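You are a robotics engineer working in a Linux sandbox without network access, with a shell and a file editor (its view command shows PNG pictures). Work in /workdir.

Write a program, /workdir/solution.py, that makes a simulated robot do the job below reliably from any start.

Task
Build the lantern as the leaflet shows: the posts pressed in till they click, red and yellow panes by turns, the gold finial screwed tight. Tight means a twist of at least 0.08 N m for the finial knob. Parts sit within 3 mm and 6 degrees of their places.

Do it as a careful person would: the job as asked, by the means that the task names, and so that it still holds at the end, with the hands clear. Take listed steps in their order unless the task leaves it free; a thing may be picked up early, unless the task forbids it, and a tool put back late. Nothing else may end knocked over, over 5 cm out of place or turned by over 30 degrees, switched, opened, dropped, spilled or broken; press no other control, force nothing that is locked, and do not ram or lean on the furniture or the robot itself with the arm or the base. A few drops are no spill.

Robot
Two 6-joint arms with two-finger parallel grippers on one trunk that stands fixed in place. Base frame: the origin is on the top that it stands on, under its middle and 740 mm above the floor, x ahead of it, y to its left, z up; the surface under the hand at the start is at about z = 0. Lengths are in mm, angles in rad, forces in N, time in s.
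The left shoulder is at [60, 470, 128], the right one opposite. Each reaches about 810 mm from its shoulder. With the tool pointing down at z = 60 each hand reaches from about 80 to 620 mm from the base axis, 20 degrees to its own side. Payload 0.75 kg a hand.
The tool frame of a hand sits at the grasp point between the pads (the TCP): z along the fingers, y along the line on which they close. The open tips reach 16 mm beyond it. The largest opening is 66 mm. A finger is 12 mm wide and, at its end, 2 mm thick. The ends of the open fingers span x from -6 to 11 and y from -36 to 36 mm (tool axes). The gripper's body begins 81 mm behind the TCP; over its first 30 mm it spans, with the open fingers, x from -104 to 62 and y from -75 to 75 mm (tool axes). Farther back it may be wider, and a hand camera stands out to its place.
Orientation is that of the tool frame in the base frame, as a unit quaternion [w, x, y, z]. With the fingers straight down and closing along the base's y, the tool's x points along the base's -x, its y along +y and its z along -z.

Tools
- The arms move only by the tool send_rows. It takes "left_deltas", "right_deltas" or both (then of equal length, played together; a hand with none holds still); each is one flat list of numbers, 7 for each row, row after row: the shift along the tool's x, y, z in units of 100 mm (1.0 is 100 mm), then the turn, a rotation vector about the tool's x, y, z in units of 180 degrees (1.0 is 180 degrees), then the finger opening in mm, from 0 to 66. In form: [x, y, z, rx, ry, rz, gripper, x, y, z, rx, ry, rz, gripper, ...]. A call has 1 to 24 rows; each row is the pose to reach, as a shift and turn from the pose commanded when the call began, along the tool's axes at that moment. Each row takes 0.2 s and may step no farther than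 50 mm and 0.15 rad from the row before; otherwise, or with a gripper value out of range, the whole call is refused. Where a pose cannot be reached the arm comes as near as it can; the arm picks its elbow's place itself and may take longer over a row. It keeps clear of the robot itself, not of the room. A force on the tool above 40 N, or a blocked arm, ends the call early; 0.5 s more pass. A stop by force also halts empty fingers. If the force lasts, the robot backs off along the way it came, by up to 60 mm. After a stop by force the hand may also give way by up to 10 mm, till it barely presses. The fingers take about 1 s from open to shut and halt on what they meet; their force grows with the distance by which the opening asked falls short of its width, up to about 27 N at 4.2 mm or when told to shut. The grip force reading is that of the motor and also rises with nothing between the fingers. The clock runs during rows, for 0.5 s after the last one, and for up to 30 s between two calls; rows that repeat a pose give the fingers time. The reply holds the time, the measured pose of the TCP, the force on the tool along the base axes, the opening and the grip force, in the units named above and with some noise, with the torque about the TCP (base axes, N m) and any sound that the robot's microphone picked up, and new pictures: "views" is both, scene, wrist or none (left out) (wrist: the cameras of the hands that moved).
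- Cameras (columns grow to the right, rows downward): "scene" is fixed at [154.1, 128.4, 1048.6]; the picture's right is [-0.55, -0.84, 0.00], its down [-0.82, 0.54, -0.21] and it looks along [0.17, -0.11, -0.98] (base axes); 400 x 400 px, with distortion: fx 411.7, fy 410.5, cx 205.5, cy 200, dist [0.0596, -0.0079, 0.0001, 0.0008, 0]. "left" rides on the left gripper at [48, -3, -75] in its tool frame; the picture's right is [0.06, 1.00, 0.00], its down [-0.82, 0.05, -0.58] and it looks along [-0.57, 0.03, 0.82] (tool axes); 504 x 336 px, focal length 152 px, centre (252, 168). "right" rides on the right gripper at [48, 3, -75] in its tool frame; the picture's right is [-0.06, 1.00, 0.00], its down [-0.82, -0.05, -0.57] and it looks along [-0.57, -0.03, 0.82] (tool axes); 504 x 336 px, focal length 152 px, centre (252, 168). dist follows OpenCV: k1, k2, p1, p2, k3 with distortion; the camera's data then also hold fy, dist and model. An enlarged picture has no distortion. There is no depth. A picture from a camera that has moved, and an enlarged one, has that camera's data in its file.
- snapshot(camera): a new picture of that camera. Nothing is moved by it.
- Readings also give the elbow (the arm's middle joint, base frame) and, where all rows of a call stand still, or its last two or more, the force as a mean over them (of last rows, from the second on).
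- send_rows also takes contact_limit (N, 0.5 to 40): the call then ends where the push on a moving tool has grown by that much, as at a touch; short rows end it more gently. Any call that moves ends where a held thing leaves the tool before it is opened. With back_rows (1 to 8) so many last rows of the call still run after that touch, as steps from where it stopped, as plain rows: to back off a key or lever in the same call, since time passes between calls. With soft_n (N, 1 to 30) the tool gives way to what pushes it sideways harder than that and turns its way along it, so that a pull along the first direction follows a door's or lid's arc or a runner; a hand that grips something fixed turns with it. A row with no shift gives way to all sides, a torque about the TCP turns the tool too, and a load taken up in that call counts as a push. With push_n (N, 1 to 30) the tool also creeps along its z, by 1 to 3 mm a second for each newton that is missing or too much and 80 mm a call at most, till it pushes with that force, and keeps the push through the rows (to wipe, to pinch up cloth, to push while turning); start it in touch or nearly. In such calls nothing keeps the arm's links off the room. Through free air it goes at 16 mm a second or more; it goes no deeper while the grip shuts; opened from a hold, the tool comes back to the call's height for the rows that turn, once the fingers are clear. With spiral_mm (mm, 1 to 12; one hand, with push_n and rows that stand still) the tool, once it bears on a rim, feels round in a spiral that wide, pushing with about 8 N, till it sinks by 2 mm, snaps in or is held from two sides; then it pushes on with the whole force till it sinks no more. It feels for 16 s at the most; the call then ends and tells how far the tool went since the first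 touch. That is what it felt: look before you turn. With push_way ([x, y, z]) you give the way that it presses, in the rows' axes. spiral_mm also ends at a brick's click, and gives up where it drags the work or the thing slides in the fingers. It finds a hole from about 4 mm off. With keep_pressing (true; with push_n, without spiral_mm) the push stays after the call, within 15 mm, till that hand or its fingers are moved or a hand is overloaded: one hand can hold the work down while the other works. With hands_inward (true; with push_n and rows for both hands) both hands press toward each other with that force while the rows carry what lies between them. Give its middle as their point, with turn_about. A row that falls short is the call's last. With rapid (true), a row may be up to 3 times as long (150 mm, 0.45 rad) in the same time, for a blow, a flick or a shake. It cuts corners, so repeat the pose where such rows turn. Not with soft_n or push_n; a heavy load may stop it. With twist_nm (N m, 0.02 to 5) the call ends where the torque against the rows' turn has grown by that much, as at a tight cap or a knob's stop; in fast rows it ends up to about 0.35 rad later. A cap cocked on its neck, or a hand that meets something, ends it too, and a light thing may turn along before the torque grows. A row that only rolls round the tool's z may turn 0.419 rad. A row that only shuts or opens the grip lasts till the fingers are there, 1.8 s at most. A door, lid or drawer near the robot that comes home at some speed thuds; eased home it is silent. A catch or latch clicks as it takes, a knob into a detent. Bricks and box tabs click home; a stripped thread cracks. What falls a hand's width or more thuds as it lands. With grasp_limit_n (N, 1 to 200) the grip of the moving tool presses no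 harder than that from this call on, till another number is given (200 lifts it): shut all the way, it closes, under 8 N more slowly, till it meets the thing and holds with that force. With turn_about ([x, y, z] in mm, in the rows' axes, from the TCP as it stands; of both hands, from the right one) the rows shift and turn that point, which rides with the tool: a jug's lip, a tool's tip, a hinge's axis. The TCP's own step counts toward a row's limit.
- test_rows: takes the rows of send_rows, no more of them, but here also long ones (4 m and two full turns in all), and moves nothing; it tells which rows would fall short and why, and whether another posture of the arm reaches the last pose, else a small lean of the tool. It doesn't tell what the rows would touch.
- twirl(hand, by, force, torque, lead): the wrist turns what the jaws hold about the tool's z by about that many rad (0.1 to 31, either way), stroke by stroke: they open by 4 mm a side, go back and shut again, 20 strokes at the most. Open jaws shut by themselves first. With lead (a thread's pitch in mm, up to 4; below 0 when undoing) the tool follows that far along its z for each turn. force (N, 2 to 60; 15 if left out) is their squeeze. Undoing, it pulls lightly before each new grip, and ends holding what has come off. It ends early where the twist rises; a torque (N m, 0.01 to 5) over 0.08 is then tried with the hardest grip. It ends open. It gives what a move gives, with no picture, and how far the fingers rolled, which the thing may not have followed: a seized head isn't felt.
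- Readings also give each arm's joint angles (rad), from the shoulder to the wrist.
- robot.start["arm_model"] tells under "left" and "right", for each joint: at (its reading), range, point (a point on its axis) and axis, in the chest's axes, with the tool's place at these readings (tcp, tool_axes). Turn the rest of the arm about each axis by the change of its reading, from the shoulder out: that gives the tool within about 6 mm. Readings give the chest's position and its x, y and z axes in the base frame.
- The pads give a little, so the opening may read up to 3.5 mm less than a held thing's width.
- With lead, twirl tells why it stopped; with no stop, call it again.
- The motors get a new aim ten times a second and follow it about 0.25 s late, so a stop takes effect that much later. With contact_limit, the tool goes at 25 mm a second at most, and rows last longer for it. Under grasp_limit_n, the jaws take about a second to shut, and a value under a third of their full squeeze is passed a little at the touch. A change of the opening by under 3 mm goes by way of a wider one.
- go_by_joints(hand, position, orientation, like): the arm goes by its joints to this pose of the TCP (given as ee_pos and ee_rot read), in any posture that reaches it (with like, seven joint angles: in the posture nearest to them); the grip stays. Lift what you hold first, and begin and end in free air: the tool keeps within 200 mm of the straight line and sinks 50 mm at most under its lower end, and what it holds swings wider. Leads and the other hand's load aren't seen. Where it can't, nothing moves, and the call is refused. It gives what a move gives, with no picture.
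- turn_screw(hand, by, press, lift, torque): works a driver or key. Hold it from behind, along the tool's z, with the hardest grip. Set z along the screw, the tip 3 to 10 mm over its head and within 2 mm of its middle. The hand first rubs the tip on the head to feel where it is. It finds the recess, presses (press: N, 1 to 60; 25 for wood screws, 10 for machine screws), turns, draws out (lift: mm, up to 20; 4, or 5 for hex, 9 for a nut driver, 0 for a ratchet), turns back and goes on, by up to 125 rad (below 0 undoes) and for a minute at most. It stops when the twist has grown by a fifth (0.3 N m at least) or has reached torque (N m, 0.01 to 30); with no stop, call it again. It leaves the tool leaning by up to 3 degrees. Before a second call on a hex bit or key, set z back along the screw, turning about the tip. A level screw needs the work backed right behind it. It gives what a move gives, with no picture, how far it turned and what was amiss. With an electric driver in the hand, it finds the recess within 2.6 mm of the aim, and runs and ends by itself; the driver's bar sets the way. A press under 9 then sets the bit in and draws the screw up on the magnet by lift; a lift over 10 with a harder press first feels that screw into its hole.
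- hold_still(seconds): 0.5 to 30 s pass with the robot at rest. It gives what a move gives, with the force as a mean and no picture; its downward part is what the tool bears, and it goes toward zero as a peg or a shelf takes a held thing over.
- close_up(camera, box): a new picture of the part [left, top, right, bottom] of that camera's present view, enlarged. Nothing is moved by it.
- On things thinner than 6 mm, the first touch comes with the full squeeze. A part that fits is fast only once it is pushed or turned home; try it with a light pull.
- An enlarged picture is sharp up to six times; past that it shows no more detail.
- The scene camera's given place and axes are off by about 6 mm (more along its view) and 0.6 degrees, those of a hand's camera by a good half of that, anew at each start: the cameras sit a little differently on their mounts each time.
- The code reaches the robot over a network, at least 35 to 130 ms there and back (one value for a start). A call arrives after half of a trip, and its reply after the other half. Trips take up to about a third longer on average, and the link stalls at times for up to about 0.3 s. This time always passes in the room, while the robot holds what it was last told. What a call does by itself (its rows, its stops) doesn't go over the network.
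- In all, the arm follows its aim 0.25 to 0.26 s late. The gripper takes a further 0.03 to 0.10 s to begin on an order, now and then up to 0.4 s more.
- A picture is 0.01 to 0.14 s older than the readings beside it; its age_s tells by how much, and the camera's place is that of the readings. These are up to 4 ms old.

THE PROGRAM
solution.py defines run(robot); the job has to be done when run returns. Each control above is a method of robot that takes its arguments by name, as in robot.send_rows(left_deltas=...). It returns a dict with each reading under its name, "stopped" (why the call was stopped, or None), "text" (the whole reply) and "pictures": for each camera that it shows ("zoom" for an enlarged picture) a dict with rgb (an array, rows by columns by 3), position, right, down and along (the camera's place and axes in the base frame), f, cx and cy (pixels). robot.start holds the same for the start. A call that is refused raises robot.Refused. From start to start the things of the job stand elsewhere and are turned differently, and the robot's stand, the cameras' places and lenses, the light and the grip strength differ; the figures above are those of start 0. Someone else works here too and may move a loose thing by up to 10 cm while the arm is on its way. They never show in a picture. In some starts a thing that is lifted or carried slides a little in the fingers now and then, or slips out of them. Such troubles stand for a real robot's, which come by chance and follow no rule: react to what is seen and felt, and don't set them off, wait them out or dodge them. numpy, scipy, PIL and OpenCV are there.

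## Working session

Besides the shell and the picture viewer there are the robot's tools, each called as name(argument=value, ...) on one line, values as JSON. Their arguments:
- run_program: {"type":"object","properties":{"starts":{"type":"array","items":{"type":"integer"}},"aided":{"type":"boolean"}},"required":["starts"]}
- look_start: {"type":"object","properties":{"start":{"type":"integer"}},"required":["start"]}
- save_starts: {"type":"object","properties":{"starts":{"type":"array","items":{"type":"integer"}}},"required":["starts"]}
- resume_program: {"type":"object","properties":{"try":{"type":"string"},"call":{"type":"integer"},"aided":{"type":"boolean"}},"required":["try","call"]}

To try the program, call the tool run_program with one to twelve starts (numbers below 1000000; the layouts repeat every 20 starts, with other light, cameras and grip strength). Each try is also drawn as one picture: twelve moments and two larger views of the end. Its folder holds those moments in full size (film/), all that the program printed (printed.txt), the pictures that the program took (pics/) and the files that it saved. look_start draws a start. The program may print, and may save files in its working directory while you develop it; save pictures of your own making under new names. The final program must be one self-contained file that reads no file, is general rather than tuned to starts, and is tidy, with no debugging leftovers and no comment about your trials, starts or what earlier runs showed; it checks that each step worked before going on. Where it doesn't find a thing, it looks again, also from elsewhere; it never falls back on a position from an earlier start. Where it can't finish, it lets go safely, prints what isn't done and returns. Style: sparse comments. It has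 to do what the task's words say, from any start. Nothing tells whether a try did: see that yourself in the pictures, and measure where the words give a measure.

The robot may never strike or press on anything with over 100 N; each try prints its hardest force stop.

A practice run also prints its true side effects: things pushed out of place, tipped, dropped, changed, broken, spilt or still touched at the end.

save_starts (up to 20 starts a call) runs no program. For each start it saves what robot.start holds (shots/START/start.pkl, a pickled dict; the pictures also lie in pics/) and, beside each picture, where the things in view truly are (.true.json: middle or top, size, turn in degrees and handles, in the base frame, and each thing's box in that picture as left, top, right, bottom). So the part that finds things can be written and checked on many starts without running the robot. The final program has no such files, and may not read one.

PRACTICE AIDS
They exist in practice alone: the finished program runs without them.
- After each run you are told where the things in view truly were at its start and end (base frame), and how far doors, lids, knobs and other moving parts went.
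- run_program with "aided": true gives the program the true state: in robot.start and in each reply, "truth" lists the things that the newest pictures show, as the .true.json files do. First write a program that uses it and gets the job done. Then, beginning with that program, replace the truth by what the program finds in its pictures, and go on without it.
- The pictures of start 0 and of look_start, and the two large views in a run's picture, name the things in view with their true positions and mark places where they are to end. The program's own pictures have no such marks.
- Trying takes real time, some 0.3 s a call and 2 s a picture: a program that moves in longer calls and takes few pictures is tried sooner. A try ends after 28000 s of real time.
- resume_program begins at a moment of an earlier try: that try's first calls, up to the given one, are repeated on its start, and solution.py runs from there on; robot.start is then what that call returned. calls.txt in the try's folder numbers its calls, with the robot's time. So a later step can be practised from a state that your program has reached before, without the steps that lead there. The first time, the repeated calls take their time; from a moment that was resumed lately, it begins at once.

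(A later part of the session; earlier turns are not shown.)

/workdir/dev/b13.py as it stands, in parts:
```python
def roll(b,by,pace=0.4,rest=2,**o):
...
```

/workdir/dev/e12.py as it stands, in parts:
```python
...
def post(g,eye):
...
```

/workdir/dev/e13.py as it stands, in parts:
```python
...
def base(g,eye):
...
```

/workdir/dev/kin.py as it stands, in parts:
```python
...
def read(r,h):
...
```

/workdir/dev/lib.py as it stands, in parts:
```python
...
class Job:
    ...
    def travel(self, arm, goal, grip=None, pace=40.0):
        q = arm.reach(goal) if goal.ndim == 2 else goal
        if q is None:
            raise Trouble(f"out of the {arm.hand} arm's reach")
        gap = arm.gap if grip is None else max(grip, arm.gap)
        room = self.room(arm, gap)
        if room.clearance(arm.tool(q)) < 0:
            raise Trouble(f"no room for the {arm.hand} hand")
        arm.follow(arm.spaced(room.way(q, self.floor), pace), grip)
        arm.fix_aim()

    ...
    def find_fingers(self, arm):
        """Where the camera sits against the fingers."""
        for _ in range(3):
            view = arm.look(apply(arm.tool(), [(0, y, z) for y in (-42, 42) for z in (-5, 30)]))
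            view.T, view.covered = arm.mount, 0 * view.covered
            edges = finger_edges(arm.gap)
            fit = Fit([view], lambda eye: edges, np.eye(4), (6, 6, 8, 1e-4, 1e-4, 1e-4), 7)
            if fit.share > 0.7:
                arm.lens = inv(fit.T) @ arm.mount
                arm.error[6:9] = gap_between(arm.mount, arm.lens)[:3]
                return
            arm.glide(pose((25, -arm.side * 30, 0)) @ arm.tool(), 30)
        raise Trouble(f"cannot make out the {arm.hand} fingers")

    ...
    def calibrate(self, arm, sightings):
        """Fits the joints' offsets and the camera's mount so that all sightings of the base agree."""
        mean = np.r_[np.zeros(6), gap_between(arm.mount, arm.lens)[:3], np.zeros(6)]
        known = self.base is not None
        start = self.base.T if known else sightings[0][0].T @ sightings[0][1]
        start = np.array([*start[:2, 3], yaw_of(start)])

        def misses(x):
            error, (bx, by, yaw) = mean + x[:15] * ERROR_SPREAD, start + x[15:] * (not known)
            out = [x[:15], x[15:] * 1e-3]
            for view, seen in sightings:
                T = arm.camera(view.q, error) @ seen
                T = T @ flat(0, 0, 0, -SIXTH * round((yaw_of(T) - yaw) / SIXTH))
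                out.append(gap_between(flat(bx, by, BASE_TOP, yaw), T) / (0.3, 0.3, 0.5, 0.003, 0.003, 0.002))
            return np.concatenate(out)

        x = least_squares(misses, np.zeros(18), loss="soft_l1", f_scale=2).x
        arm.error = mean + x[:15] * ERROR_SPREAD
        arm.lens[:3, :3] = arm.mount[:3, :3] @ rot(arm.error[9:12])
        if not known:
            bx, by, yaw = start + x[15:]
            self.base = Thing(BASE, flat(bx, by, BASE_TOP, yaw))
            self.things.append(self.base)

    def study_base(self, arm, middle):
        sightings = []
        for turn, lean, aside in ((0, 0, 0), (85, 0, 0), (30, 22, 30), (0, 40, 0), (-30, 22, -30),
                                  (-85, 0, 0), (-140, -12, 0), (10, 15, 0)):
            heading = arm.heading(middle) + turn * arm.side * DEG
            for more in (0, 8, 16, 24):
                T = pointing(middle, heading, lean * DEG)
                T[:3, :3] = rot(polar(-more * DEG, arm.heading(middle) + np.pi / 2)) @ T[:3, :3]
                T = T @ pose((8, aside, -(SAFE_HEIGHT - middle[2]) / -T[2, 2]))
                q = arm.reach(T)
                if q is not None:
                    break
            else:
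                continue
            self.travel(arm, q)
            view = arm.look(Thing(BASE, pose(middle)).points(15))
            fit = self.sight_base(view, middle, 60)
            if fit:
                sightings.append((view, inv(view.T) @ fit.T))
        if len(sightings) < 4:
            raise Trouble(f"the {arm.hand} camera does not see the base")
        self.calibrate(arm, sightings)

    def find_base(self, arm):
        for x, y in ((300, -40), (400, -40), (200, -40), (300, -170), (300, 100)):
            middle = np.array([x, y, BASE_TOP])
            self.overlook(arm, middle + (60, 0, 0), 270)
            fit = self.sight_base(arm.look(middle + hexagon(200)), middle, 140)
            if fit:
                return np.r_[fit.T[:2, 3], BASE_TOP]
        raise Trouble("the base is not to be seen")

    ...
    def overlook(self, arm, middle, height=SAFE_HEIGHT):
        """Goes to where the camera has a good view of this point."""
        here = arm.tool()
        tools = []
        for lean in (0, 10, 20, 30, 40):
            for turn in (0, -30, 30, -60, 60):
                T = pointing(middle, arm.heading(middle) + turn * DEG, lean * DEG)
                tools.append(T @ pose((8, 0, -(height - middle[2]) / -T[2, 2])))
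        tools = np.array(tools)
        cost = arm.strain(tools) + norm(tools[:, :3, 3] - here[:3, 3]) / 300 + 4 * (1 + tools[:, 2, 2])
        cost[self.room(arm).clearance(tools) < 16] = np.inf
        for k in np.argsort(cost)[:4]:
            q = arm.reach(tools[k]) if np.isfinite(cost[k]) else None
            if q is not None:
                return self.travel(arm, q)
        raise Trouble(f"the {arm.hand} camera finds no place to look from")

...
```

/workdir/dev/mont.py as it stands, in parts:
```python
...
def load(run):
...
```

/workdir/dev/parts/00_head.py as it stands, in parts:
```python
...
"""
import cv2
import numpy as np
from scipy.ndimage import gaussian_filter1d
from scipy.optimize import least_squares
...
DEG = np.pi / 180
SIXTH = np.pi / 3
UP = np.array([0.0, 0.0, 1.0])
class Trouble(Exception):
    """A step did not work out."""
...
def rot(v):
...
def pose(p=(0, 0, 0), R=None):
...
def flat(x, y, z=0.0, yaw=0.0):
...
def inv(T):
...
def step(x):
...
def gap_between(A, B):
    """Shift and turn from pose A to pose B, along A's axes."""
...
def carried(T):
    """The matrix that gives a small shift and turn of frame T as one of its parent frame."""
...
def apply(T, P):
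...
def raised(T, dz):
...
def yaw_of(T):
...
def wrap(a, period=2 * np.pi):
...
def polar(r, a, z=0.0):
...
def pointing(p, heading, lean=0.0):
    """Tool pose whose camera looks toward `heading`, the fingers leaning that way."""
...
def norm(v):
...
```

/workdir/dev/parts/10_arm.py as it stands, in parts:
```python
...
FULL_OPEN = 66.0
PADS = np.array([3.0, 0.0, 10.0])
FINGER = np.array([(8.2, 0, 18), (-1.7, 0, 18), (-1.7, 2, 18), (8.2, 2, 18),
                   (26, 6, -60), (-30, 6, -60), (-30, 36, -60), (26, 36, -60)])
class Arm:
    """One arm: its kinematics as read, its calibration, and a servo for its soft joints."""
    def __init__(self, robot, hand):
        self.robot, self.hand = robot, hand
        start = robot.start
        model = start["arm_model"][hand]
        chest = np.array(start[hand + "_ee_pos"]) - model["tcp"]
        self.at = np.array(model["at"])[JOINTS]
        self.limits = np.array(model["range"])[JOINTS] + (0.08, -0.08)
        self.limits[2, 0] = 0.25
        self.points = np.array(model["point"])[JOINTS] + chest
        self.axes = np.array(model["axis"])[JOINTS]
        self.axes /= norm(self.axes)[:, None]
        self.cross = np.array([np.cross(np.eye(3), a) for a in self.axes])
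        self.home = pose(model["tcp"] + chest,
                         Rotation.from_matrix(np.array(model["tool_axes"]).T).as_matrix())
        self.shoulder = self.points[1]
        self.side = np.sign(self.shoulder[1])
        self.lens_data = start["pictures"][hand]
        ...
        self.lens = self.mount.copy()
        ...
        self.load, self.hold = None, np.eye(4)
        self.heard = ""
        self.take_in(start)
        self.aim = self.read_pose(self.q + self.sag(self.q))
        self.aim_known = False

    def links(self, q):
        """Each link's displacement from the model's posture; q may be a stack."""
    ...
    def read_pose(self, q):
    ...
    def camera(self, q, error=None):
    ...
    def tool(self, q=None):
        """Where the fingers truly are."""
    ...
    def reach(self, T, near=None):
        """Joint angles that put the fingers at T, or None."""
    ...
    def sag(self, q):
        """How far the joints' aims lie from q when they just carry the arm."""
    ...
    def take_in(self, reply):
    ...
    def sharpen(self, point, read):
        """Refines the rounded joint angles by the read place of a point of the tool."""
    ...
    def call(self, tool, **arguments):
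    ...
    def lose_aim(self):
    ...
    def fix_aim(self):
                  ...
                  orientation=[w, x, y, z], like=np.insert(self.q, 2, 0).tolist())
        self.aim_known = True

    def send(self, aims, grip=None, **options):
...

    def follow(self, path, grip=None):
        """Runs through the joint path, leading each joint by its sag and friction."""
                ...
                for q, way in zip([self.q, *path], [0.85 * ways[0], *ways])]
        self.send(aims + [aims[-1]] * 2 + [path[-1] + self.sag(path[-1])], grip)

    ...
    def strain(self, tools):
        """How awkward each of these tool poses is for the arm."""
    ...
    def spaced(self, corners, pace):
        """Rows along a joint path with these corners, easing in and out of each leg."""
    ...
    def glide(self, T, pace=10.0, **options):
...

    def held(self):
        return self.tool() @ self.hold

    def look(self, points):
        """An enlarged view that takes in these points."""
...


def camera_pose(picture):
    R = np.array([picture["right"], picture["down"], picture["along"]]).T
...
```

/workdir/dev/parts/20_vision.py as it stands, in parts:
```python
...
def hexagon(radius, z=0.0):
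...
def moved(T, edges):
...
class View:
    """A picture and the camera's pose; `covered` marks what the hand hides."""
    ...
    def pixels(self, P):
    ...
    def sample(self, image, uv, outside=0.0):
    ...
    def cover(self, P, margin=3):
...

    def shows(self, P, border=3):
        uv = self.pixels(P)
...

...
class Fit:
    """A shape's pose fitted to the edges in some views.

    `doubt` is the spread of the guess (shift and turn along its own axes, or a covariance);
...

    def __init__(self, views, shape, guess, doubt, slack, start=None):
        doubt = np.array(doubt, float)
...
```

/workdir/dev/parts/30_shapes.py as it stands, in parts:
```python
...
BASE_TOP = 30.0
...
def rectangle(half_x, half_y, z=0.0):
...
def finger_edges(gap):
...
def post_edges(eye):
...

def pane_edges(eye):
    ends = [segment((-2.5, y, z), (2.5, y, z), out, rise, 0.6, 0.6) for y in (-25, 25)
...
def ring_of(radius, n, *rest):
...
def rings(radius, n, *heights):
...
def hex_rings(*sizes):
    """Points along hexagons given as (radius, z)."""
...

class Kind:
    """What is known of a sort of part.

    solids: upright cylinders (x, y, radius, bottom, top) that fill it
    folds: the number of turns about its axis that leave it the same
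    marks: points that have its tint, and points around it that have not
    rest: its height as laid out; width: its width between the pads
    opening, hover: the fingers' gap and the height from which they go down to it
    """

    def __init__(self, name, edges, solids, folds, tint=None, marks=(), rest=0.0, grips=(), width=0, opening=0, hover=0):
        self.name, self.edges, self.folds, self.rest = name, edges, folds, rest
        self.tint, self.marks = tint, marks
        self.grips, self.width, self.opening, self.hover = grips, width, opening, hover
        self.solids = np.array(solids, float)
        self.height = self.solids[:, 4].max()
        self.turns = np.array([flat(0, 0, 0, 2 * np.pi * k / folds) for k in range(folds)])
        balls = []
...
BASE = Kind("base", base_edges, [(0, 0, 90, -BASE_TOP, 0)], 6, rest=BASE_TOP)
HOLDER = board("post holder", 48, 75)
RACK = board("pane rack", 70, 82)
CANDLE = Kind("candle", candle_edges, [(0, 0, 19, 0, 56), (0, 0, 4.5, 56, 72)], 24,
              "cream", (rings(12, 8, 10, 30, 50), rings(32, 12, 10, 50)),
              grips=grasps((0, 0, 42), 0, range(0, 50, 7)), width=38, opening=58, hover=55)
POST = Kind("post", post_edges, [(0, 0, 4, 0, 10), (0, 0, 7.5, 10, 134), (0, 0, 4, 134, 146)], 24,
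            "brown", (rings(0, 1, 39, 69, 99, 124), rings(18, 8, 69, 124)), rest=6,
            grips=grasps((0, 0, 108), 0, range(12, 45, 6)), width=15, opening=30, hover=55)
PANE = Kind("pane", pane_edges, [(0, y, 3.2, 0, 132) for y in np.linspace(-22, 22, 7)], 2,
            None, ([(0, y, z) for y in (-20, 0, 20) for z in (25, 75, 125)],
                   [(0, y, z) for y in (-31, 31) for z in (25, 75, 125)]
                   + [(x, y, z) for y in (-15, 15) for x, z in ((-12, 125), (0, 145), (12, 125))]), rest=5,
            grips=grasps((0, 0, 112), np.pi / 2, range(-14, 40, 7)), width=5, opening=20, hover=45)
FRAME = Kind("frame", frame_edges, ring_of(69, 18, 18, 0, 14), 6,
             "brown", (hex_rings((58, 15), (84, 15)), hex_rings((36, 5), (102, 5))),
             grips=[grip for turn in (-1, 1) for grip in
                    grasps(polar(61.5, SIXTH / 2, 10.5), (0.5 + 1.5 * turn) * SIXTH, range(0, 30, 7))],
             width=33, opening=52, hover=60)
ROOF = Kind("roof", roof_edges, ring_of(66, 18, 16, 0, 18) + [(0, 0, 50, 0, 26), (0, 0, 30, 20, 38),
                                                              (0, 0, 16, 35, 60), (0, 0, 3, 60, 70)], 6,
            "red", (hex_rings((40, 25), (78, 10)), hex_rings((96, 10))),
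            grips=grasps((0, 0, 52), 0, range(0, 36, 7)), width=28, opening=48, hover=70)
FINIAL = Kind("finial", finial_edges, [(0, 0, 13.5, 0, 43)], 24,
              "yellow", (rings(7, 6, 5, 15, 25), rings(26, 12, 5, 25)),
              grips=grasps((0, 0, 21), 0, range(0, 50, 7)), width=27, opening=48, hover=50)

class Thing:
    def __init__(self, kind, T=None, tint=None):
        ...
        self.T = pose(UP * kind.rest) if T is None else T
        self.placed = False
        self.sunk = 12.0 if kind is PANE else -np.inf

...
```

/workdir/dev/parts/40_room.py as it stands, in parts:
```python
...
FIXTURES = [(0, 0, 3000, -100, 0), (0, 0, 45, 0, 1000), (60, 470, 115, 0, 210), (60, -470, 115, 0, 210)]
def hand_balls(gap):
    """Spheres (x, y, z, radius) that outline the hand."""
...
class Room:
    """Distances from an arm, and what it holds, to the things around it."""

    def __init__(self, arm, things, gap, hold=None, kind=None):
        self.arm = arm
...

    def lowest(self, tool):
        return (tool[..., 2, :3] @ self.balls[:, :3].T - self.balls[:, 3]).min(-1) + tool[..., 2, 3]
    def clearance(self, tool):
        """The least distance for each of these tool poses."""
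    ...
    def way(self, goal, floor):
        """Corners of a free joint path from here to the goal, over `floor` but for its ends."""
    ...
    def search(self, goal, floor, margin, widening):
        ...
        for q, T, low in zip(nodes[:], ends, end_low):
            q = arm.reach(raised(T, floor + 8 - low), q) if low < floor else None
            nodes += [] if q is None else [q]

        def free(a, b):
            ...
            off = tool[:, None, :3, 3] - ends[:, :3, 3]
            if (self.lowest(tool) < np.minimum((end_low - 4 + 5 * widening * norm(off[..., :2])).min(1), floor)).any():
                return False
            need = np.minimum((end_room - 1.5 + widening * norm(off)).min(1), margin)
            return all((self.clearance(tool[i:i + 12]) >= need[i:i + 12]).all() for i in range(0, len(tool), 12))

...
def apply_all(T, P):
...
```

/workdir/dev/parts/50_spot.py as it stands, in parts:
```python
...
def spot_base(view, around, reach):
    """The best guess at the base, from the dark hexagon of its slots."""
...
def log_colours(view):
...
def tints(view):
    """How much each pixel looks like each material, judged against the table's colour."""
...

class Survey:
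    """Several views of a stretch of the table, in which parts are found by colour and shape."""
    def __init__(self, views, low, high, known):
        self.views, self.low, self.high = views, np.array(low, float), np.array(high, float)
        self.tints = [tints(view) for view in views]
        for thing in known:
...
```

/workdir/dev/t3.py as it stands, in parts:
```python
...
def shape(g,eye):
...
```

View /workdir/dev/a.png

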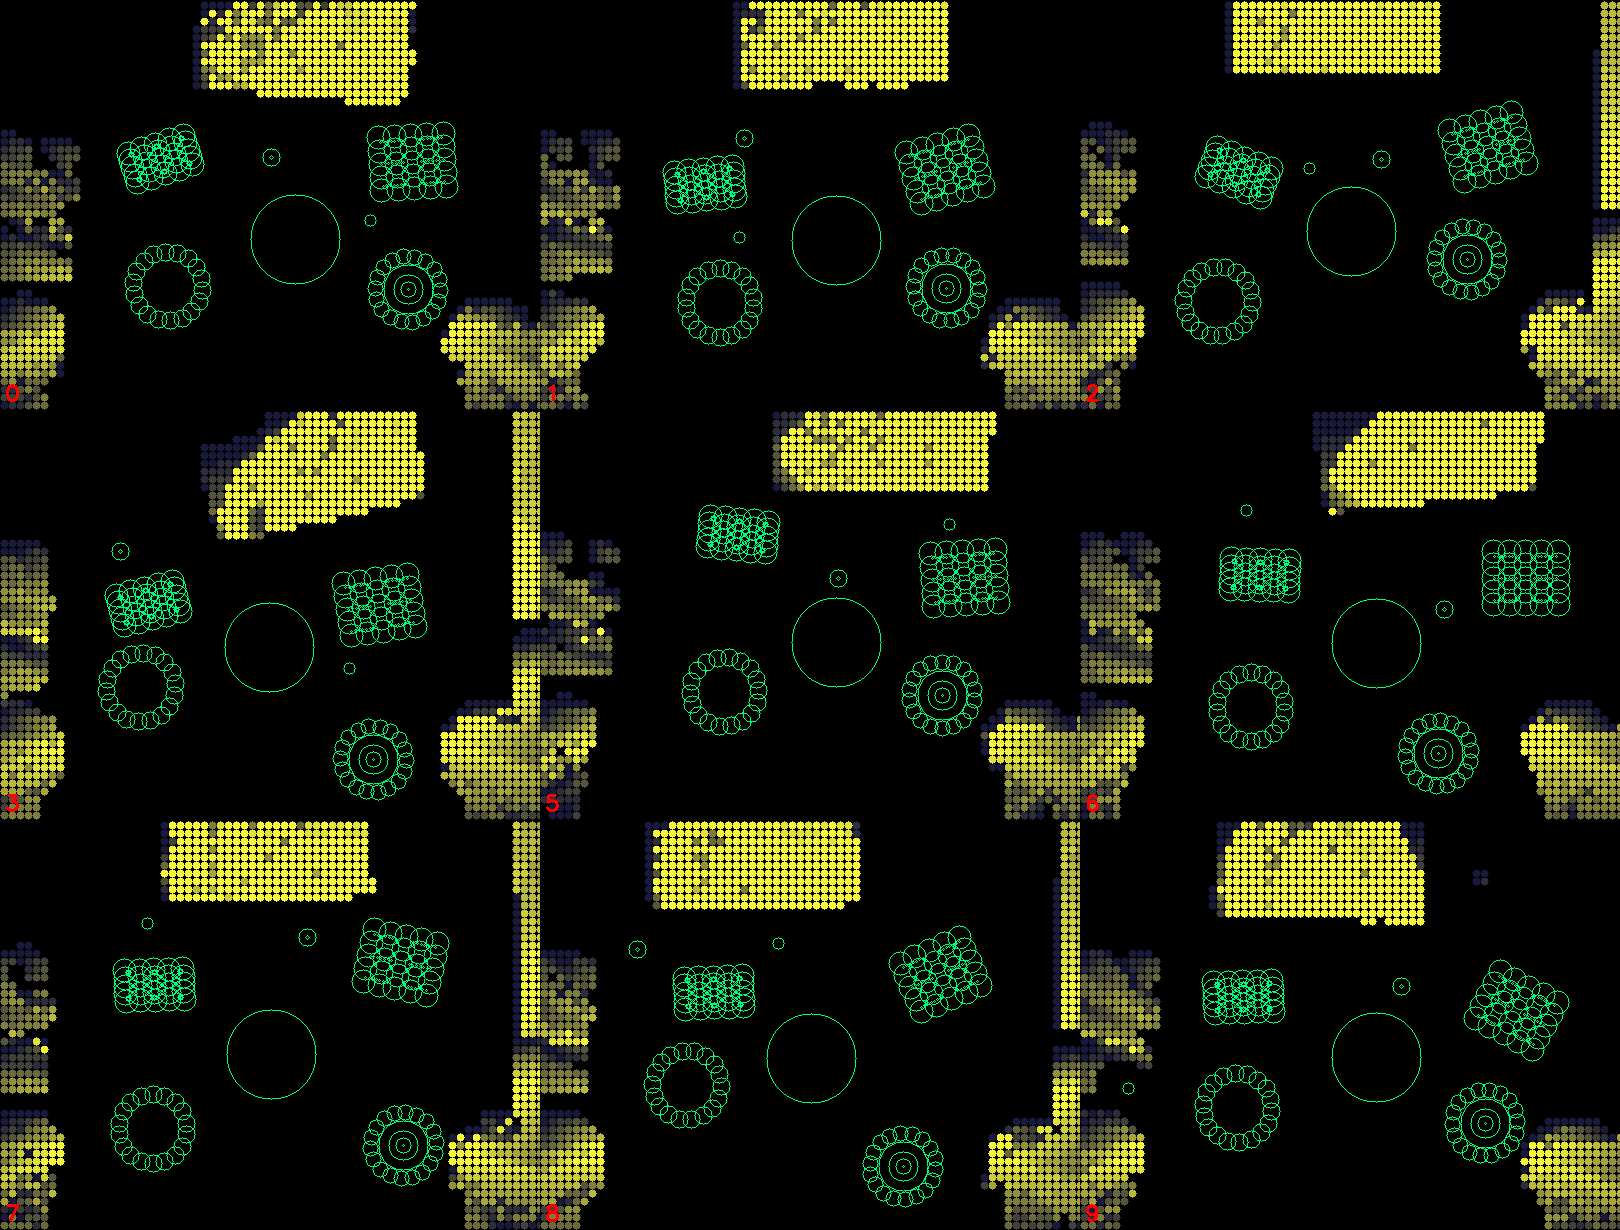

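```bash
cd /workdir/runs; cut -c1-170 023_start0/printed.txt | head -60
```

```text
[478] [-2.97  2.97]
[482] grip 28.1 0.1 [-0.2 -0.9 35. ] [ 0.06 -0.34]
[483] rolled 5.19 [0.27, -0.01, 0.04] [-4.4, -7.0, -2.3] None  966.7
[488] grip 26.6 4.1 [ 0.7 -0.4 34.3] [0.02 0.  ]
[489] rolled 5.19 [-0.27, 0.05, 0.03] [3.2, 7.0, 2.3] None  982.9
[495] grip 31.7 0.2 [ 0.4 -0.4 32.8] [ 0.04 -0.12]
[496] rolled 5.19 [-0.08, -0.02, 0.1] [-0.6, -0.4, 0.7] None  995.9
[504] grip 26.3 7.0 [ 1.  -0.8 32.3] [ 0.26 -0.1 ]
[505] rolled 5.19 [-0.25, 0.04, 0.03] [3.3, 5.6, 1.6] None  1014.6
[510] grip 31.3 0.1 [-0.2 -0.4 30.3] [-0.1  -0.14]
[511] rolled 5.19 [0.17, -0.25, -0.01] [-0.4, -1.9, -0.5] None  1026.8
[516] grip 31.3 0.1 [ 0.5 -0.6 32.8] [0.14 0.03]
[517] rolled 2.79 [-0.2, 0.14, -0.09] [0.7, 1.8, 1.6] stopped in row 13 (right hand): the torque grew by the amount asked; the commanded pose is now the measured on  1037
[518] checkpoint seated
[523] aim 10 q 7 0.07 25.6  None
[524] aim 20 q 14 0.02 25.6  None
[525] aim 30 q 28 0.03 25.6  None
[526] aim 40 q 34 0.01 25.6  None
[527] aim 50 q 48 0.02 25.6  None
[528] aim 60 q 53 0.07 25.6  None
[529] aim 70 q 63 0.08 25.6  None
[530] aim 80 q 72 0.09 25.6  None
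[531] aim 90 q 77 0.06 25.6  None
[532] aim 100 q 79 0.18 25.6  None
[533] aim 110 q 91 0.19 25.6  None
[534] aim 120 q 95 0.2 25.6  None
[535] aim 140 q 103 0.28 25.6  None
[536] aim 160 q 121 0.28 25.6  None
[537] aim 180 q 142 0.24 25.6  None
[538] aim 200 q 172 0.28 25.6  None
[539] aim 220 q 191 0.26 25.6  None
[540] aim 240 q 215 0.2 25.6  None
[541] aim 260 q 233 0.23 25.6  None
[542] aim 280 q 252 0.33 25.6  None
[543] aim 300 q 269 0.25 25.6  None
[544] aim 320 q 287 0.3 25.6  None
[545] aim 340 q 302 0.32 25.6  None
[546] aim 360 q 313 0.38 25.6  None
[547] aim 380 q 336 0.38 25.6  None
[548] aim 400 q 350 0.42 25.6  None
[549] aim 420 q 376 0.34 25.6  None
[550] aim 440 q 395 0.38 25.2  None
[551] aim 460 q 418 0.41 25.2  None
[552] aim 480 q 437 0.36 25.6  None
real time 301 calls 552
```

```bash
cd /workdir/dev; python3 - <<'E'
def sub(p,a,b,n=1):
    s=open(p).read(); assert a in s,(p,a); open(p,'w').write(s.replace(a,b,n))
def cut(p,a,b,new):
    s=open(p).read(); i=s.index(a); j=s.index(b,i) if b else len(s); open(p,'w').write(s[:i]+new+s[j:])

sub('parts/00_head.py','import cv2\n','import copy\n\nimport cv2\n')
# ---- arm
p='parts/10_arm.py'
sub(p,'''        self.heard = ""
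        self.take_in(start)
        self.aim = self.read_pose(self.q + self.sag(self.q))
        self.aim_known = False
''','''        self.table = None
        self.heard = ""
        self.take_in(start)
        self.lose_aim()
''')
sub(p,'''        self.aim = self.read_pose(self.q + self.sag(self.q))
        self.aim_known = False

    def fix_aim''','''        self.aim = self.read_pose(self.q + self.sag(self.q))

    def fix_aim''')
sub(p,'''        self.aim_known = True
''','')
sub(p,'''    def follow(self, path, grip=None):''','''    def follow(self, path, grip=None, **options):''')
sub(p,'''[path[-1] + self.sag(path[-1])], grip)''','''[path[-1] + self.sag(path[-1])], grip, **options)''')
sub(p,'''    def held(self):''','''    def roll(self, by, pace=0.4, **options):
        """Turns the wrist alone; gives whether it was stopped, and the twist that it bears."""
        n = int(abs(by) / pace) + 1
        rows = [[0, 0, 0, 0, 0, by * min(k / n, 1) / np.pi, self.grip] for k in range(1, n + 3)]
        reply = self.call("send_rows", **{self.hand + "_deltas": np.ravel(rows).tolist()}, **options)
        self.aim = self.aim @ flat(0, 0, 0, by)
        if reply["stopped"]:
            self.lose_aim()
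        return bool(reply["stopped"]), -self.tool()[:3, 2] @ reply[self.hand + "_torque"]

    def grips(self, kind):
        return max(kind.width - 4.5, kind.width / 2) < self.gap < kind.width + 2

    def held(self):''')
cut(p,'    def look(self, points):','def camera_pose','''    def look(self, points=None):
        """A view, enlarged so that it just takes in these points."""
        if points is None:
            picture = self.robot.snapshot(camera=self.hand)["pictures"][self.hand]
        else:
            picture = self.robot.close_up(camera=self.hand, box=self.box_around(points))["pictures"]["zoom"]
        self.sharpen(self.mount[:3, 3], picture["position"])
        view = View(picture, self.camera(self.q))
        view.q, view.tool, view.table = self.q, self.tool(), self.table
        for side in (1, -1):
            view.cover(apply(view.tool, (FINGER + (0, self.gap / 2, 0)) * (1, side, 1)))
        view.cover(apply(view.tool, rectangle(10, 75, -62) - (10, 0, 0)))
        if self.load:
            self.load.T = self.held()
        return view

    def box_around(self, points):
        whole = self.lens_data
        X = apply(inv(self.camera(self.q)), points)
        X = X[X[:, 2] > 10]
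        size = np.array(whole["rgb"].shape[1::-1])
        low, high = np.zeros(2), size
        if len(X):
            uv = np.clip((whole["cx"], whole["cy"]) + whole["f"] * X[:, :2] / X[:, 2:], 0, size)
            low, high = uv.min(0), uv.max(0)
        span = size * np.clip(np.ceil(((high - low) / size).max() * 168), 28, 160) / 168
        corner = np.clip((low + high - span) / 2, 0, size - span).round()
        return [int(round(v)) for v in (*corner, *(corner + span))]


''')
# ---- vision
p='parts/20_vision.py'
sub(p,'''    """A shape's pose fitted to the edges in some views.
''','''    """A pose fitted to the edges in some sights, each a view and a shape.
''')
sub(p,'def __init__(self, views, shape, guess','def __init__(self, sights, guess')
sub(p,'for view in views]','for view, shape in sights]')
sub(p,'''    def shows(self''','''    def without(self, things):
        """The same view with these things marked as covering it."""
        view = copy.copy(self)
        view.covered = self.covered.copy()
        for thing in things:
            for hull in thing.kind.hulls:
                view.cover(apply(thing.T, hull))
        return view

    def shows(self''')
s=open(p).read().rstrip()+'''


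def best_fit(sights, guess, doubt, slack, starts=()):
    return max((Fit(sights, guess, doubt, slack, start) for start in [guess, *starts]), key=lambda fit: fit.merit)
'''
open(p,'w').write(s)
# ---- shapes
p='parts/30_shapes.py'
sub(p,'''def pane_edges(eye):''','''def crown_edges(places):
    """The shape made by the tops of posts that stand at these places."""
    def edges(eye):
        tops = np.vstack([moved(T, post_edges(apply(inv(T), eye))) for T in places])
        return tops[tops[:, 2] > 105]
    return edges


def pane_edges(eye):''')
cut(p,'class Kind:','        self.solids = np.array','''class Kind:
    """What is known of a sort of part.

    solids: upright cylinders (x, y, radius, bottom, top) that fill it
    folds: the number of turns about its axis that leave it the same
    marks: points that have its tint, and points around it that have not
    rest: its height as laid out
    width, opening: the fingers' gap on it, and around it
    brink: how far over their grip the fingers just clear it
    entry: how far it goes into its seat from the first touch
    """

    def __init__(self, name, edges, solids, folds, tint=None, marks=(), rest=0.0,
                 grips=(), width=0, opening=0, brink=0, entry=0):
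        self.name, self.edges, self.folds, self.tint, self.marks, self.rest = name, edges, folds, tint, marks, rest
        self.grips, self.width, self.opening, self.brink, self.entry = grips, width, opening, brink, entry
''')
sub(p,'opening=58, hover=55','opening=58, brink=40, entry=12')
sub(p,'opening=30, hover=55','opening=30, brink=50, entry=11')
sub(p,'opening=20, hover=45','opening=20, brink=34, entry=12')
sub(p,'opening=52, hover=60','opening=52, brink=22, entry=13')
sub(p,'opening=48, hover=70','opening=48, brink=34, entry=9')
sub(p,'opening=48, hover=50','opening=48, brink=36, entry=10')
sub(p,'(hex_rings((40, 25), (78, 10)), hex_rings((96, 10)))','(hex_rings((40, 25), (79, 10)), hex_rings((91, 10)))')
sub(p,'''        self.placed = False
''','''        self.home, self.placed = self.T, False
''')
# ---- room
p='parts/40_room.py'
cut(p,'    def __init__(self, arm, things, gap','    def lowest','''    def __init__(self, arm, solids, gap):
        self.arm, self.solids, self.balls = arm, solids, hand_balls(gap)
        if arm.load:
            balls = arm.load.kind.balls
            self.balls = np.vstack([self.balls, np.c_[apply(arm.hold, balls[:, :3]), balls[:, 3]]])

''')
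sub(p,'''            q = arm.reach(raised(T, floor + 8 - low), q) if low < floor else None
            nodes += [] if q is None else [q]
''','''            if low < floor:
                shifts = [UP * (floor + 8 - low)] + [polar(80, k * np.pi / 4, (floor - low) / 2) for k in range(8)]
                near = [arm.reach(pose(shift) @ T, q) for shift in shifts if self.clearance(pose(shift) @ T) > 5]
                nodes += [q for q in near if q is not None]
''')
sub(p,'''            if (self.lowest(tool) < np.minimum((end_low - 4 + 5 * widening * norm(off[..., :2])).min(1), floor)).any():
                return False
            need = np.minimum((end_room - 1.5 + widening * norm(off)).min(1), margin)
            return all(''','''            least = np.minimum((end_low - 4 + 2.5 * widening * norm(off[..., :2])).min(1), floor)
            need = np.minimum((end_room - 1.5 + widening * norm(off)).min(1), margin)
            return (self.lowest(tool) >= least).all() and all(
                ''')
# ---- spotting
p='parts/50_spot.py'
cut(p,'class Survey:',None,'''def table_grid(low, high, pitch):
    x, y = np.meshgrid(*(np.arange(a, b, pitch) for a, b in zip(low[:2], high[:2])))
    return np.stack([x, y, 0 * x], -1)


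class Survey:
    """Several views of a stretch of the table, in which parts are found by colour and shape."""

    def __init__(self, views, low, high):
        self.views, self.low, self.high = views, low, high
        self.tints = [tints(view) for view in views]

    def discount(self, things):
        self.views = [view.without(things) for view in self.views]

    def seen(self, P, tint):
        """For each view: whether it shows these points, and how much they have the tint."""
        uvs = [view.pixels(P) for view in self.views]
        return (np.array([view.sample(255 - view.covered, uv) == 255 for view, uv in zip(self.views, uvs)]),
                np.array([view.sample(maps[tint], uv) for view, maps, uv in zip(self.views, self.tints, uvs)]))

    def layer(self, P, tint):
        shown, values = self.seen(P, tint)
        weights = shown / (1 + (norm(P - [[[view.T[:3, 3]]] for view in self.views]) / 450) ** 4)
        return ((weights * values).sum(0) / (weights.sum(0) + 0.1)).astype(np.float32)

    def find(self, group, span):
        """The score and the pose, turned by up to `span`, at which these things show best."""
        marks = {}
        for thing in group:
            inside, around = (apply(thing.T, points) for points in thing.kind.marks)
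            sets = [(thing.tint, inside, 1), (thing.tint, around, -1)]
            if thing.kind in (CANDLE, FINIAL):
                sets = [(thing.tint, inside, 0.7), (thing.tint, around, -0.7), ("table", around * (1, 1, 0), 0.3)]
            for tint, points, weight in sets:
                for x, y, z in points:
                    marks.setdefault((tint, 5 * round(z / 5)), []).append((x, y, weight / len(points) / len(group)))
        marks = {key: np.array(mark) for key, mark in marks.items()}
        turns = np.arange(-span, span + 1e-6, 7.5 * DEG)
        T = self.match(marks, self.low, self.high, 5.0, turns)[1]
        margin = 15 + max(norm(mark[:, :2]).max() for mark in marks.values())
        turns = yaw_of(T) + np.arange(-6, 6.1, 1.5) * DEG * (span > 0)
        return self.match(marks, T[:3, 3] - margin, T[:3, 3] + margin, 1.5, np.unique(turns))

    def match(self, marks, low, high, pitch, turns):
        grid = table_grid(low, high, pitch)
        layers = {(tint, z): self.layer(grid + UP * z, tint) for tint, z in marks}
        half = int(max(norm(mark[:, :2]).max() for mark in marks.values()) / pitch) + 1
        found = []
        for turn in turns:
            score = 0
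            for key, mark in marks.items():
                cells = (apply(flat(0, 0, 0, turn), mark)[:, :2] / pitch).round().astype(int) + half
                kernel = np.zeros((2 * half + 1,) * 2, np.float32)
                np.add.at(kernel, (cells[:, 1], cells[:, 0]), mark[:, 2])
                score = score + cv2.filter2D(layers[key], -1, kernel, borderType=cv2.BORDER_CONSTANT)
            _, top, _, (i, j) = cv2.minMaxLoc(cv2.GaussianBlur(score, (0, 0), 2.2 / pitch))
            found.append((top, flat(*grid[j, i], turn)))
        return max(found, key=lambda match: match[0])

    def clutter(self, known, pitch=16.0):
        """Upright cylinders over all that is neither bare table nor among the known ones."""
        grid = table_grid(self.low, self.high, pitch)
        solid = (norm(grid[..., None, :2] - known[:, :2]) > known[:, 2] + 25).all(-1)
        heights = np.zeros(solid.shape)
        for z in range(0, 240, 20):
            shown, table = self.seen(grid + UP * z, "table")
            solid &= shown.any(0) & ((shown * table).max(0) < 0.7)
            if z == 0:
                solid = binary_opening(solid, np.ones((2, 2)))
            heights[solid] = z + 25
        cells = grid[heights > 0]
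        return np.c_[cells[:, :2], np.full(len(cells), 0.8 * pitch), cells[:, 2], heights[heights > 0]]
''')
sub('parts/00_head.py','import gaussian_filter1d','import binary_opening, gaussian_filter1d')
E
cat > parts/60_job.py <<'E'


# ---------------------------------------------------------------- the job

ERROR_SPREAD = np.array([0.01, 0.01, 0.01, 0.05, 0.05, 0.05, 1.2, 0.6, 2, 0.01, 0.01, 0.01, 2, 2, 3])
TABLE_CORNERS = np.array([-50.0, -580.0]), np.array([780.0, 540.0])
LOOKOUTS = [(330, 110, 290, 0, 20), (440, 250, 270, -35, 5), (330, 340, 290, -10, 20),
            (170, 250, 290, 0, 0), (230, 150, 290, 40, 0)]
LEAST_SCORE = {PANE: 0.25, POST: 0.3, ROOF: 0.45, FRAME: 0.4, CANDLE: 0.45, FINIAL: 0.55}
PECKS = [(0, 0)] + ring_of(1.0, 6) + ring_of(2.0, 10)


class Seat:
    """Where a part belongs: a pose on the part that carries it."""

    def __init__(self, carrier, T):
        self.carrier, self.local = carrier, T

    @property
    def T(self):
        return self.carrier.T @ self.local


class Job:
    def __init__(self, robot):
        self.arms = [Arm(robot, hand) for hand in ("left", "right")]
        self.things, self.decoys = [], []
        self.clutter = np.zeros((0, 5))
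        self.base = self.busy = None
        self.floor = 175.0

    def all(self, kind, placed=False):
        return [thing for thing in self.things if thing.kind is kind and thing.placed == placed]

    # ------------------------------------------------------------ moving

    def solids(self, without=None):
        return np.vstack([FIXTURES, self.clutter] + [t.solids() for t in self.things if t is not without])

    def room(self, arm, gap=None):
        return Room(arm, self.solids(arm.load), arm.gap if gap is None else gap)

    def travel(self, arm, goal, grip=None):
        if self.busy not in (None, arm):
            self.park(self.busy)
        self.busy = arm
        q = arm.reach(goal) if goal.ndim == 2 else goal
        if q is None:
            raise Trouble(f"out of the {arm.hand} arm's reach")
        room = self.room(arm, max(grip or 0, arm.gap))
        if room.clearance(arm.tool(q)) < 0:
            raise Trouble(f"no room for the {arm.hand} hand")
        arm.follow(arm.spaced(room.way(q, self.floor), 40), grip)
        arm.fix_aim()

    def travel_to_best(self, arm, tools, cost, grip=None):
        """Goes to the cheapest of these tool poses that is free and within reach."""
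        cost = cost + arm.strain(tools)
        room = self.room(arm, max(grip or 0, arm.gap))
        for k in np.argsort(cost)[:np.isfinite(cost).sum()]:
            q = arm.reach(tools[k]) if room.clearance(tools[k]) > 16 else None
            if q is not None:
                return self.travel(arm, q, grip)
        raise Trouble(f"the {arm.hand} hand finds no place to go")

    def park(self, arm, grip=None):
        self.travel(arm, pointing((290, arm.side * 410, 290), -arm.side * 0.3), grip)
        self.busy = None

    def overlook(self, arm, middle, height, turn=0.0):
        """Goes to where the camera has a good view of this point."""
        views = np.array([(lean, aside) for lean in range(0, 50, 10) for aside in range(-60, 61, 30)]) * DEG
        tools = [pointing(middle, arm.heading(middle) + aside, lean) for lean, aside in views]
        tools = np.array([T @ pose((8, 0, (height - middle[2]) / T[2, 2])) for T in tools])
        self.travel_to_best(arm, tools, 2 * views[:, 0] ** 2 + 2 * (views[:, 1] - turn) ** 2, FULL_OPEN)

    def rise(self, arm, by):
        """Straight up, as far as the arm reaches."""
        for share in (1, 0.7, 0.4):
            T = raised(arm.tool(), by * share)
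            if arm.reach(T, arm.q) is not None:
                return arm.glide(T, 10)

    # ------------------------------------------------------------ calibrating

    def find_fingers(self, arm):
        """Sees where the camera sits against the fingers."""
        starts = [pose((x, y, z)) for x in (-5, 0, 5) for y in (-4, 0, 4) for z in (-8, 0, 8)]
        for x, y in ((290, 410), (250, 150), (180, 300), (330, 250)):
            self.travel(arm, pointing((x, arm.side * y, 290), -arm.side * 0.3), 44)
            view = arm.look(apply(arm.tool(), [(0, y, z) for y in (-42, 42) for z in (-5, 30)]))
            view.T, view.covered = arm.mount, 0 * view.covered
            edges = finger_edges(arm.gap)
            fit = best_fit([(view, lambda eye: edges)], np.eye(4), (6, 6, 8, 1e-4, 1e-4, 1e-4), 4, starts)
            if fit.share > 0.7:
                arm.lens = inv(fit.T) @ arm.mount
                arm.error[6:9] = gap_between(arm.mount, arm.lens)[:3]
                return
        raise Trouble(f"cannot make out the {arm.hand} fingers")

    def sight_base(self, view, around, reach):
        fit = best_fit([(view, base_edges)], spot_base(view, around, reach), (20, 20, 20, 0.1, 0.1, 0.1), 7)
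        return fit if fit.share > 0.7 and fit.seen > 150 else None

    def find_base(self, arm):
        for x, y in ((300, -40), (400, -40), (200, -40), (300, -170), (300, 100)):
            middle = np.array([x, y, BASE_TOP])
            self.overlook(arm, middle + (30, 0, 0), 260)
            fit = self.sight_base(arm.look(middle + hexagon(200)), middle, 140)
            if fit:
                return np.r_[fit.T[:2, 3], BASE_TOP]
        raise Trouble("the base is not to be seen")

    def study_base(self, arm, middle):
        """Sights the base from many sides, to calibrate the arm and to learn the table's colour."""
        sightings, colours = [], []
        for turn, lean, aside in ((0, 0, 0), (85, 0, 0), (30, 22, 30), (0, 40, 0), (-30, 22, -30),
                                  (-85, 0, 0), (-140, -12, 0), (10, 15, 0)):
            heading = arm.heading(middle)
            for more in (0, 8, 16, 24):
                T = pointing(middle, heading + turn * arm.side * DEG, lean * DEG)
                T[:3, :3] = rot(polar(-more * DEG, heading + np.pi / 2)) @ T[:3, :3]
                q = arm.reach(T @ pose((8, aside, (215 - middle[2]) / T[2, 2])))
                if q is not None:
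                    break
            else:
                continue
            self.travel(arm, q, FULL_OPEN)
            view = arm.look(Thing(BASE, pose(middle)).points(15))
            fit = self.sight_base(view, middle, 60)
            if fit:
                sightings.append((view, inv(view.T) @ fit.T))
                ring = apply(fit.T, rings(115, 40, -BASE_TOP))
                colours += list(view.sample(log_colours(view), view.pixels(ring)[None])[0][view.shows(ring)])
        if len(sightings) < 4:
            raise Trouble(f"the {arm.hand} camera does not see the base")
        arm.table = np.median(colours, 0)
        self.calibrate(arm, sightings)

    def calibrate(self, arm, sightings):
        """Fits the joints' offsets and the camera's mount so that all sightings of the base agree."""
        mean = np.r_[np.zeros(6), gap_between(arm.mount, arm.lens)[:3], np.zeros(6)]
        known = self.base is not None
        start = self.base.T if known else sightings[0][0].T @ sightings[0][1]
        start = np.array([*start[:2, 3], yaw_of(start)])

        def misses(x):
            error, (bx, by, yaw) = mean + x[:15] * ERROR_SPREAD, start + x[15:] * (not known)
            out = [x[:15], x[15:] * 1e-3]
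            for view, seen in sightings:
                T = arm.camera(view.q, error) @ seen
                T = T @ flat(0, 0, 0, -SIXTH * round((yaw_of(T) - yaw) / SIXTH))
                out.append(gap_between(flat(bx, by, BASE_TOP, yaw), T) / (0.3, 0.3, 0.5, 0.003, 0.003, 0.002))
            return np.concatenate(out)

        x = least_squares(misses, np.zeros(18), loss="soft_l1", f_scale=2).x
        arm.error = mean + x[:15] * ERROR_SPREAD
        arm.lens[:3, :3] = arm.mount[:3, :3] @ rot(arm.error[9:12])
        if not known:
            bx, by, yaw = start + x[15:]
            self.base = Thing(BASE, flat(bx, by, BASE_TOP, yaw))
            self.things.append(self.base)

    # ------------------------------------------------------------ finding the parts

    def look_around(self, arm, shift=(0, 0, 0)):
        views = []
        for x, y, z, heading, lean in LOOKOUTS:
            T = pointing(np.add((x, arm.side * y, z), shift), arm.side * heading * DEG, lean * DEG)
            if arm.reach(T) is not None and self.room(arm, FULL_OPEN).clearance(T) > 10:
                self.travel(arm, T, FULL_OPEN)
                views.append(arm.look())
        return views

    def get_ready(self):
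        for arm in self.arms:
            self.park(arm, 44)
        views, middle = [], None
        for arm in self.arms[::-1]:
            self.find_fingers(arm)
            middle = self.find_base(arm) if middle is None else middle
            self.study_base(arm, middle)
            views += self.look_around(arm)
        for shift in ((60, 0, -20), (-40, -50, 0), None):
            missing = self.take_stock(views)
            if missing is None:
                self.floor = 80.0
                return
            if shift is None:
                raise Trouble(f"the {missing.name} is not to be seen")
            views += [view for arm in self.arms for view in self.look_around(arm, shift)]

    def take_stock(self, views):
        """Finds all parts and obstacles in these views; gives the kind that it misses, if any."""
        survey, found = Survey(views, *TABLE_CORNERS), [self.base]
        survey.discount(found)
        panes = [Thing(PANE, flat(x, y, PANE.rest), tint) for x in (-44, 0, 44)
                 for y, tint in ((40, "red"), (-40, "yellow"))]
        posts = [Thing(POST, flat(x, y, POST.rest)) for x in (-26, 26) for y in (-52, 0, 52)]
        for group, stand, span in ((panes, [Thing(RACK)], 180), (posts, [Thing(HOLDER)], 90),
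                                   ([Thing(ROOF)], [], 30), ([Thing(FRAME)], [], 30),
                                   ([Thing(CANDLE)], [], 0), ([Thing(FINIAL)], [], 0)):
            score, T = survey.find(group, span * DEG)
            if score < LEAST_SCORE[group[0].kind]:
                return group[0].kind
            for thing in group + stand:
                thing.T = T @ thing.T
            survey.discount(group + stand)
            found += group + stand
        self.things = found
        self.clutter = survey.clutter(np.vstack([FIXTURES[1:]] + [thing.solids() for thing in found]))
        return None

    def search_for(self, arm, thing):
        """Looks for a part that is not where it was: nearby first, then all over."""
        kind, middle = thing.kind, thing.T[:3, 3] * (1, 1, 0)
        group = self.all(kind) if kind in (POST, PANE) else [thing]
        stand = self.all({POST: HOLDER, PANE: RACK}.get(kind))
        layout = [Thing(kind, pose(-middle) @ t.T, t.tint) for t in group]
        views = []
        for wide in (False, True):
            if wide:
                views += [view for each in self.arms for view in self.look_around(each)]
            for turn in () if wide else (-50, 0, 50):
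                self.overlook(arm, middle, 260, turn * DEG)
                views.append(arm.look())
            survey = Survey(views, *(TABLE_CORNERS if wide else (middle - 230, middle + 230)))
            survey.discount([t for t in self.things + self.decoys if t not in group + stand])
            score, T = survey.find(layout, 30 * DEG * (kind not in (CANDLE, FINIAL)))
            if score > LEAST_SCORE[kind]:
                for t in group + stand:
                    t.T = T @ pose(-middle) @ t.T
                return
        raise Trouble(f"the {kind.name} is not to be seen")
E
cat > parts/70_handle.py <<'E'

    # ------------------------------------------------------------ looking at a part

    def clear_of(self, view, thing):
        """The view with all that stands before the thing marked as covered."""
        def in_the_way(other):
            nearer = norm(other.T[:2, 3] - view.T[:2, 3]) < norm(thing.T[:2, 3] - view.T[:2, 3])
            higher = other.T[2, 3] + other.kind.height > thing.T[2, 3] + 15
            return other is not thing and higher and (nearer or thing.kind.height < 20)

        return view.without(filter(in_the_way, self.things))

    def sight(self, arm, thing, reach):
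        """A fit of a part that stands within `reach` of where it was."""
        view = self.clear_of(arm.look(thing.points(reach + 6)), thing)
        away = thing.T[:3, 3] - view.T[:3, 3]
        shifts = [pose(polar(d * reach, np.arctan2(away[1], away[0]))) for d in (-1, -0.5, 0, 0.5, 1)]
        doubt = np.array([reach, reach, 1.5, 0.005, 0.005, reach / 60 if thing.kind.folds < 12 else 1e-3])
        starts = [shift @ thing.T for shift in shifts]
        if thing.kind is PANE:
            doubt[3:5] = 0.01, 0.04
            starts = [T @ step((0, 0, 0, 0, a * reach / 3 * DEG, 0)) for T in starts[::2] for a in range(-2, 3)]
        elif thing.kind.folds == 6:
            starts = [T @ flat(0, 0, 0, a * reach * DEG) for T in starts[::2] for a in (-1, 0, 1)]
        return best_fit([(view, thing.edges)], thing.T, doubt, reach, starts)

    def sight_lantern(self, arm, reach):
        """A fit of the base, helped by the tops of the posts that stand in it."""
        posts = self.all(POST, True)
        view = arm.look(np.vstack([thing.points(reach + 6) for thing in [self.base, *posts]]))
        sights = [(self.clear_of(view, self.base), base_edges)]
        if posts:
            crown = crown_edges([inv(self.base.T) @ post.T for post in posts])
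            sights.append((view.without([arm.load] if arm.load else []), crown))
        starts = [self.base.T @ pose(shift) for shift in ring_of(reach, 6, 0)] if reach > 3 else []
        return best_fit(sights, self.base.T, (reach, reach, 0.8, 0.004, 0.004, reach / 150), max(reach, 2.5), starts)

    def sight_carrier(self, arm, carrier, reach):
        """Where the base or a built-in part is, as seen from here; None if it is not seen well."""
        fit = self.sight_lantern(arm, reach) if carrier is self.base else self.sight(arm, carrier, reach)
        return fit.T if fit.share > 0.45 and fit.good > 35 else None

    def check_carrier(self, arm, carrier):
        """Looks where the part that is to carry the next one stands."""
        for turn in (0, 45, -45):
            self.overlook(arm, carrier.T[:3, 3], max(235, carrier.T[2, 3] + carrier.kind.height + 90), turn * DEG)
            T = self.sight_carrier(arm, carrier, 5)
            if T is not None:
                return self.move_carrier(carrier, T)
        raise Trouble(f"the {carrier.kind.name} is not where it was")

    def move_carrier(self, carrier, T):
        change = flat(*T[:2, 3], carrier.T[2, 3], yaw_of(T)) @ inv(carrier.T)
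        for thing in self.things:
            if thing is carrier or (thing.placed and carrier is self.base):
                thing.T = change @ thing.T

    def measure_hold(self, arm, fresh):
        """Sees how the part sits in the fingers; a known hold gives way only to a clearly better fit."""
        thing = arm.load
        thing.T = arm.held()
        view = self.clear_of(arm.look(thing.points(10)), thing)
        pads = view.tool @ pose(PADS)
        lever = carried(inv(thing.T) @ pads) * (3, 0.7, 3, 0.012, 0.05, 0.012)
        starts = [pads @ step((0, 0, slide, 0, a * DEG, 0)) @ inv(pads) @ thing.T
                  for slide, a in ((0, -3), (0, -1.5), (0, 1.5), (0, 3), (4, 0))]
        fit = best_fit([(view, thing.edges)], thing.T, lever @ lever.T, 3, starts)
        if not fresh:
            same = best_fit([(view, thing.edges)], thing.T, lever @ lever.T / 900, 1)
            if fit.good < 1.15 * same.good + 4 or fit.share < 0.5:
                return
        arm.hold = inv(view.tool) @ fit.T

    def show_against_table(self, arm, toward):
        """Carries the load to where the camera sees it against bare table."""
        here = raised(arm.tool(), self.floor + 10 - self.room(arm).lowest(arm.tool()))
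        spots = table_grid(toward - 300, toward + 300, 25).reshape(-1, 3) + UP * here[2, 3]
        turns = [wrap(arm.heading(spot) - arm.heading(here[:3, 3])) for spot in spots]
        tools = np.array([pose(spot, rot(UP * turn) @ here[:3, :3]) for spot, turn in zip(spots, turns)])
        eyes = apply_all(tools, [arm.lens[:3, 3]])
        rays = apply_all(tools, apply(arm.hold, np.outer((0, 0.4, 0.7), UP * arm.load.kind.height))) - eyes
        behind = (eyes - rays * eyes[..., 2:] / rays[..., 2:])[..., None, :2]
        solids = self.solids(arm.load)[1:]
        bare = (norm(behind - solids[:, :2]) - solids[:, 2]).min((1, 2))
        detour = norm(spots - here[:3, 3]) + norm(spots - toward)
        self.travel_to_best(arm, tools, np.maximum(45 - bare, 0) / 6 + detour / 100)

    # ------------------------------------------------------------ picking

    def best_turn(self, arm, room, T, turns, grip, approach):
        """Of the part's like poses T @ turn, the one that suits the arm best, and its cost."""
        tools = np.array([pose(approach * share) @ T @ turns @ grip for share in (0, 0.5, 1)])
        cost = arm.strain(tools).mean(0)
        for k in np.argsort(cost)[:np.isfinite(cost).sum()]:
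            if cost[k] > cost.min() + 1e-9:
                break
            clear = room.clearance(tools[:, k]).min()
            cost[k] += max(12 - clear, 0) ** 2 / 30 if clear > 1 else np.inf
        return T, np.inf
E
echo
```

```text
(no output)
```

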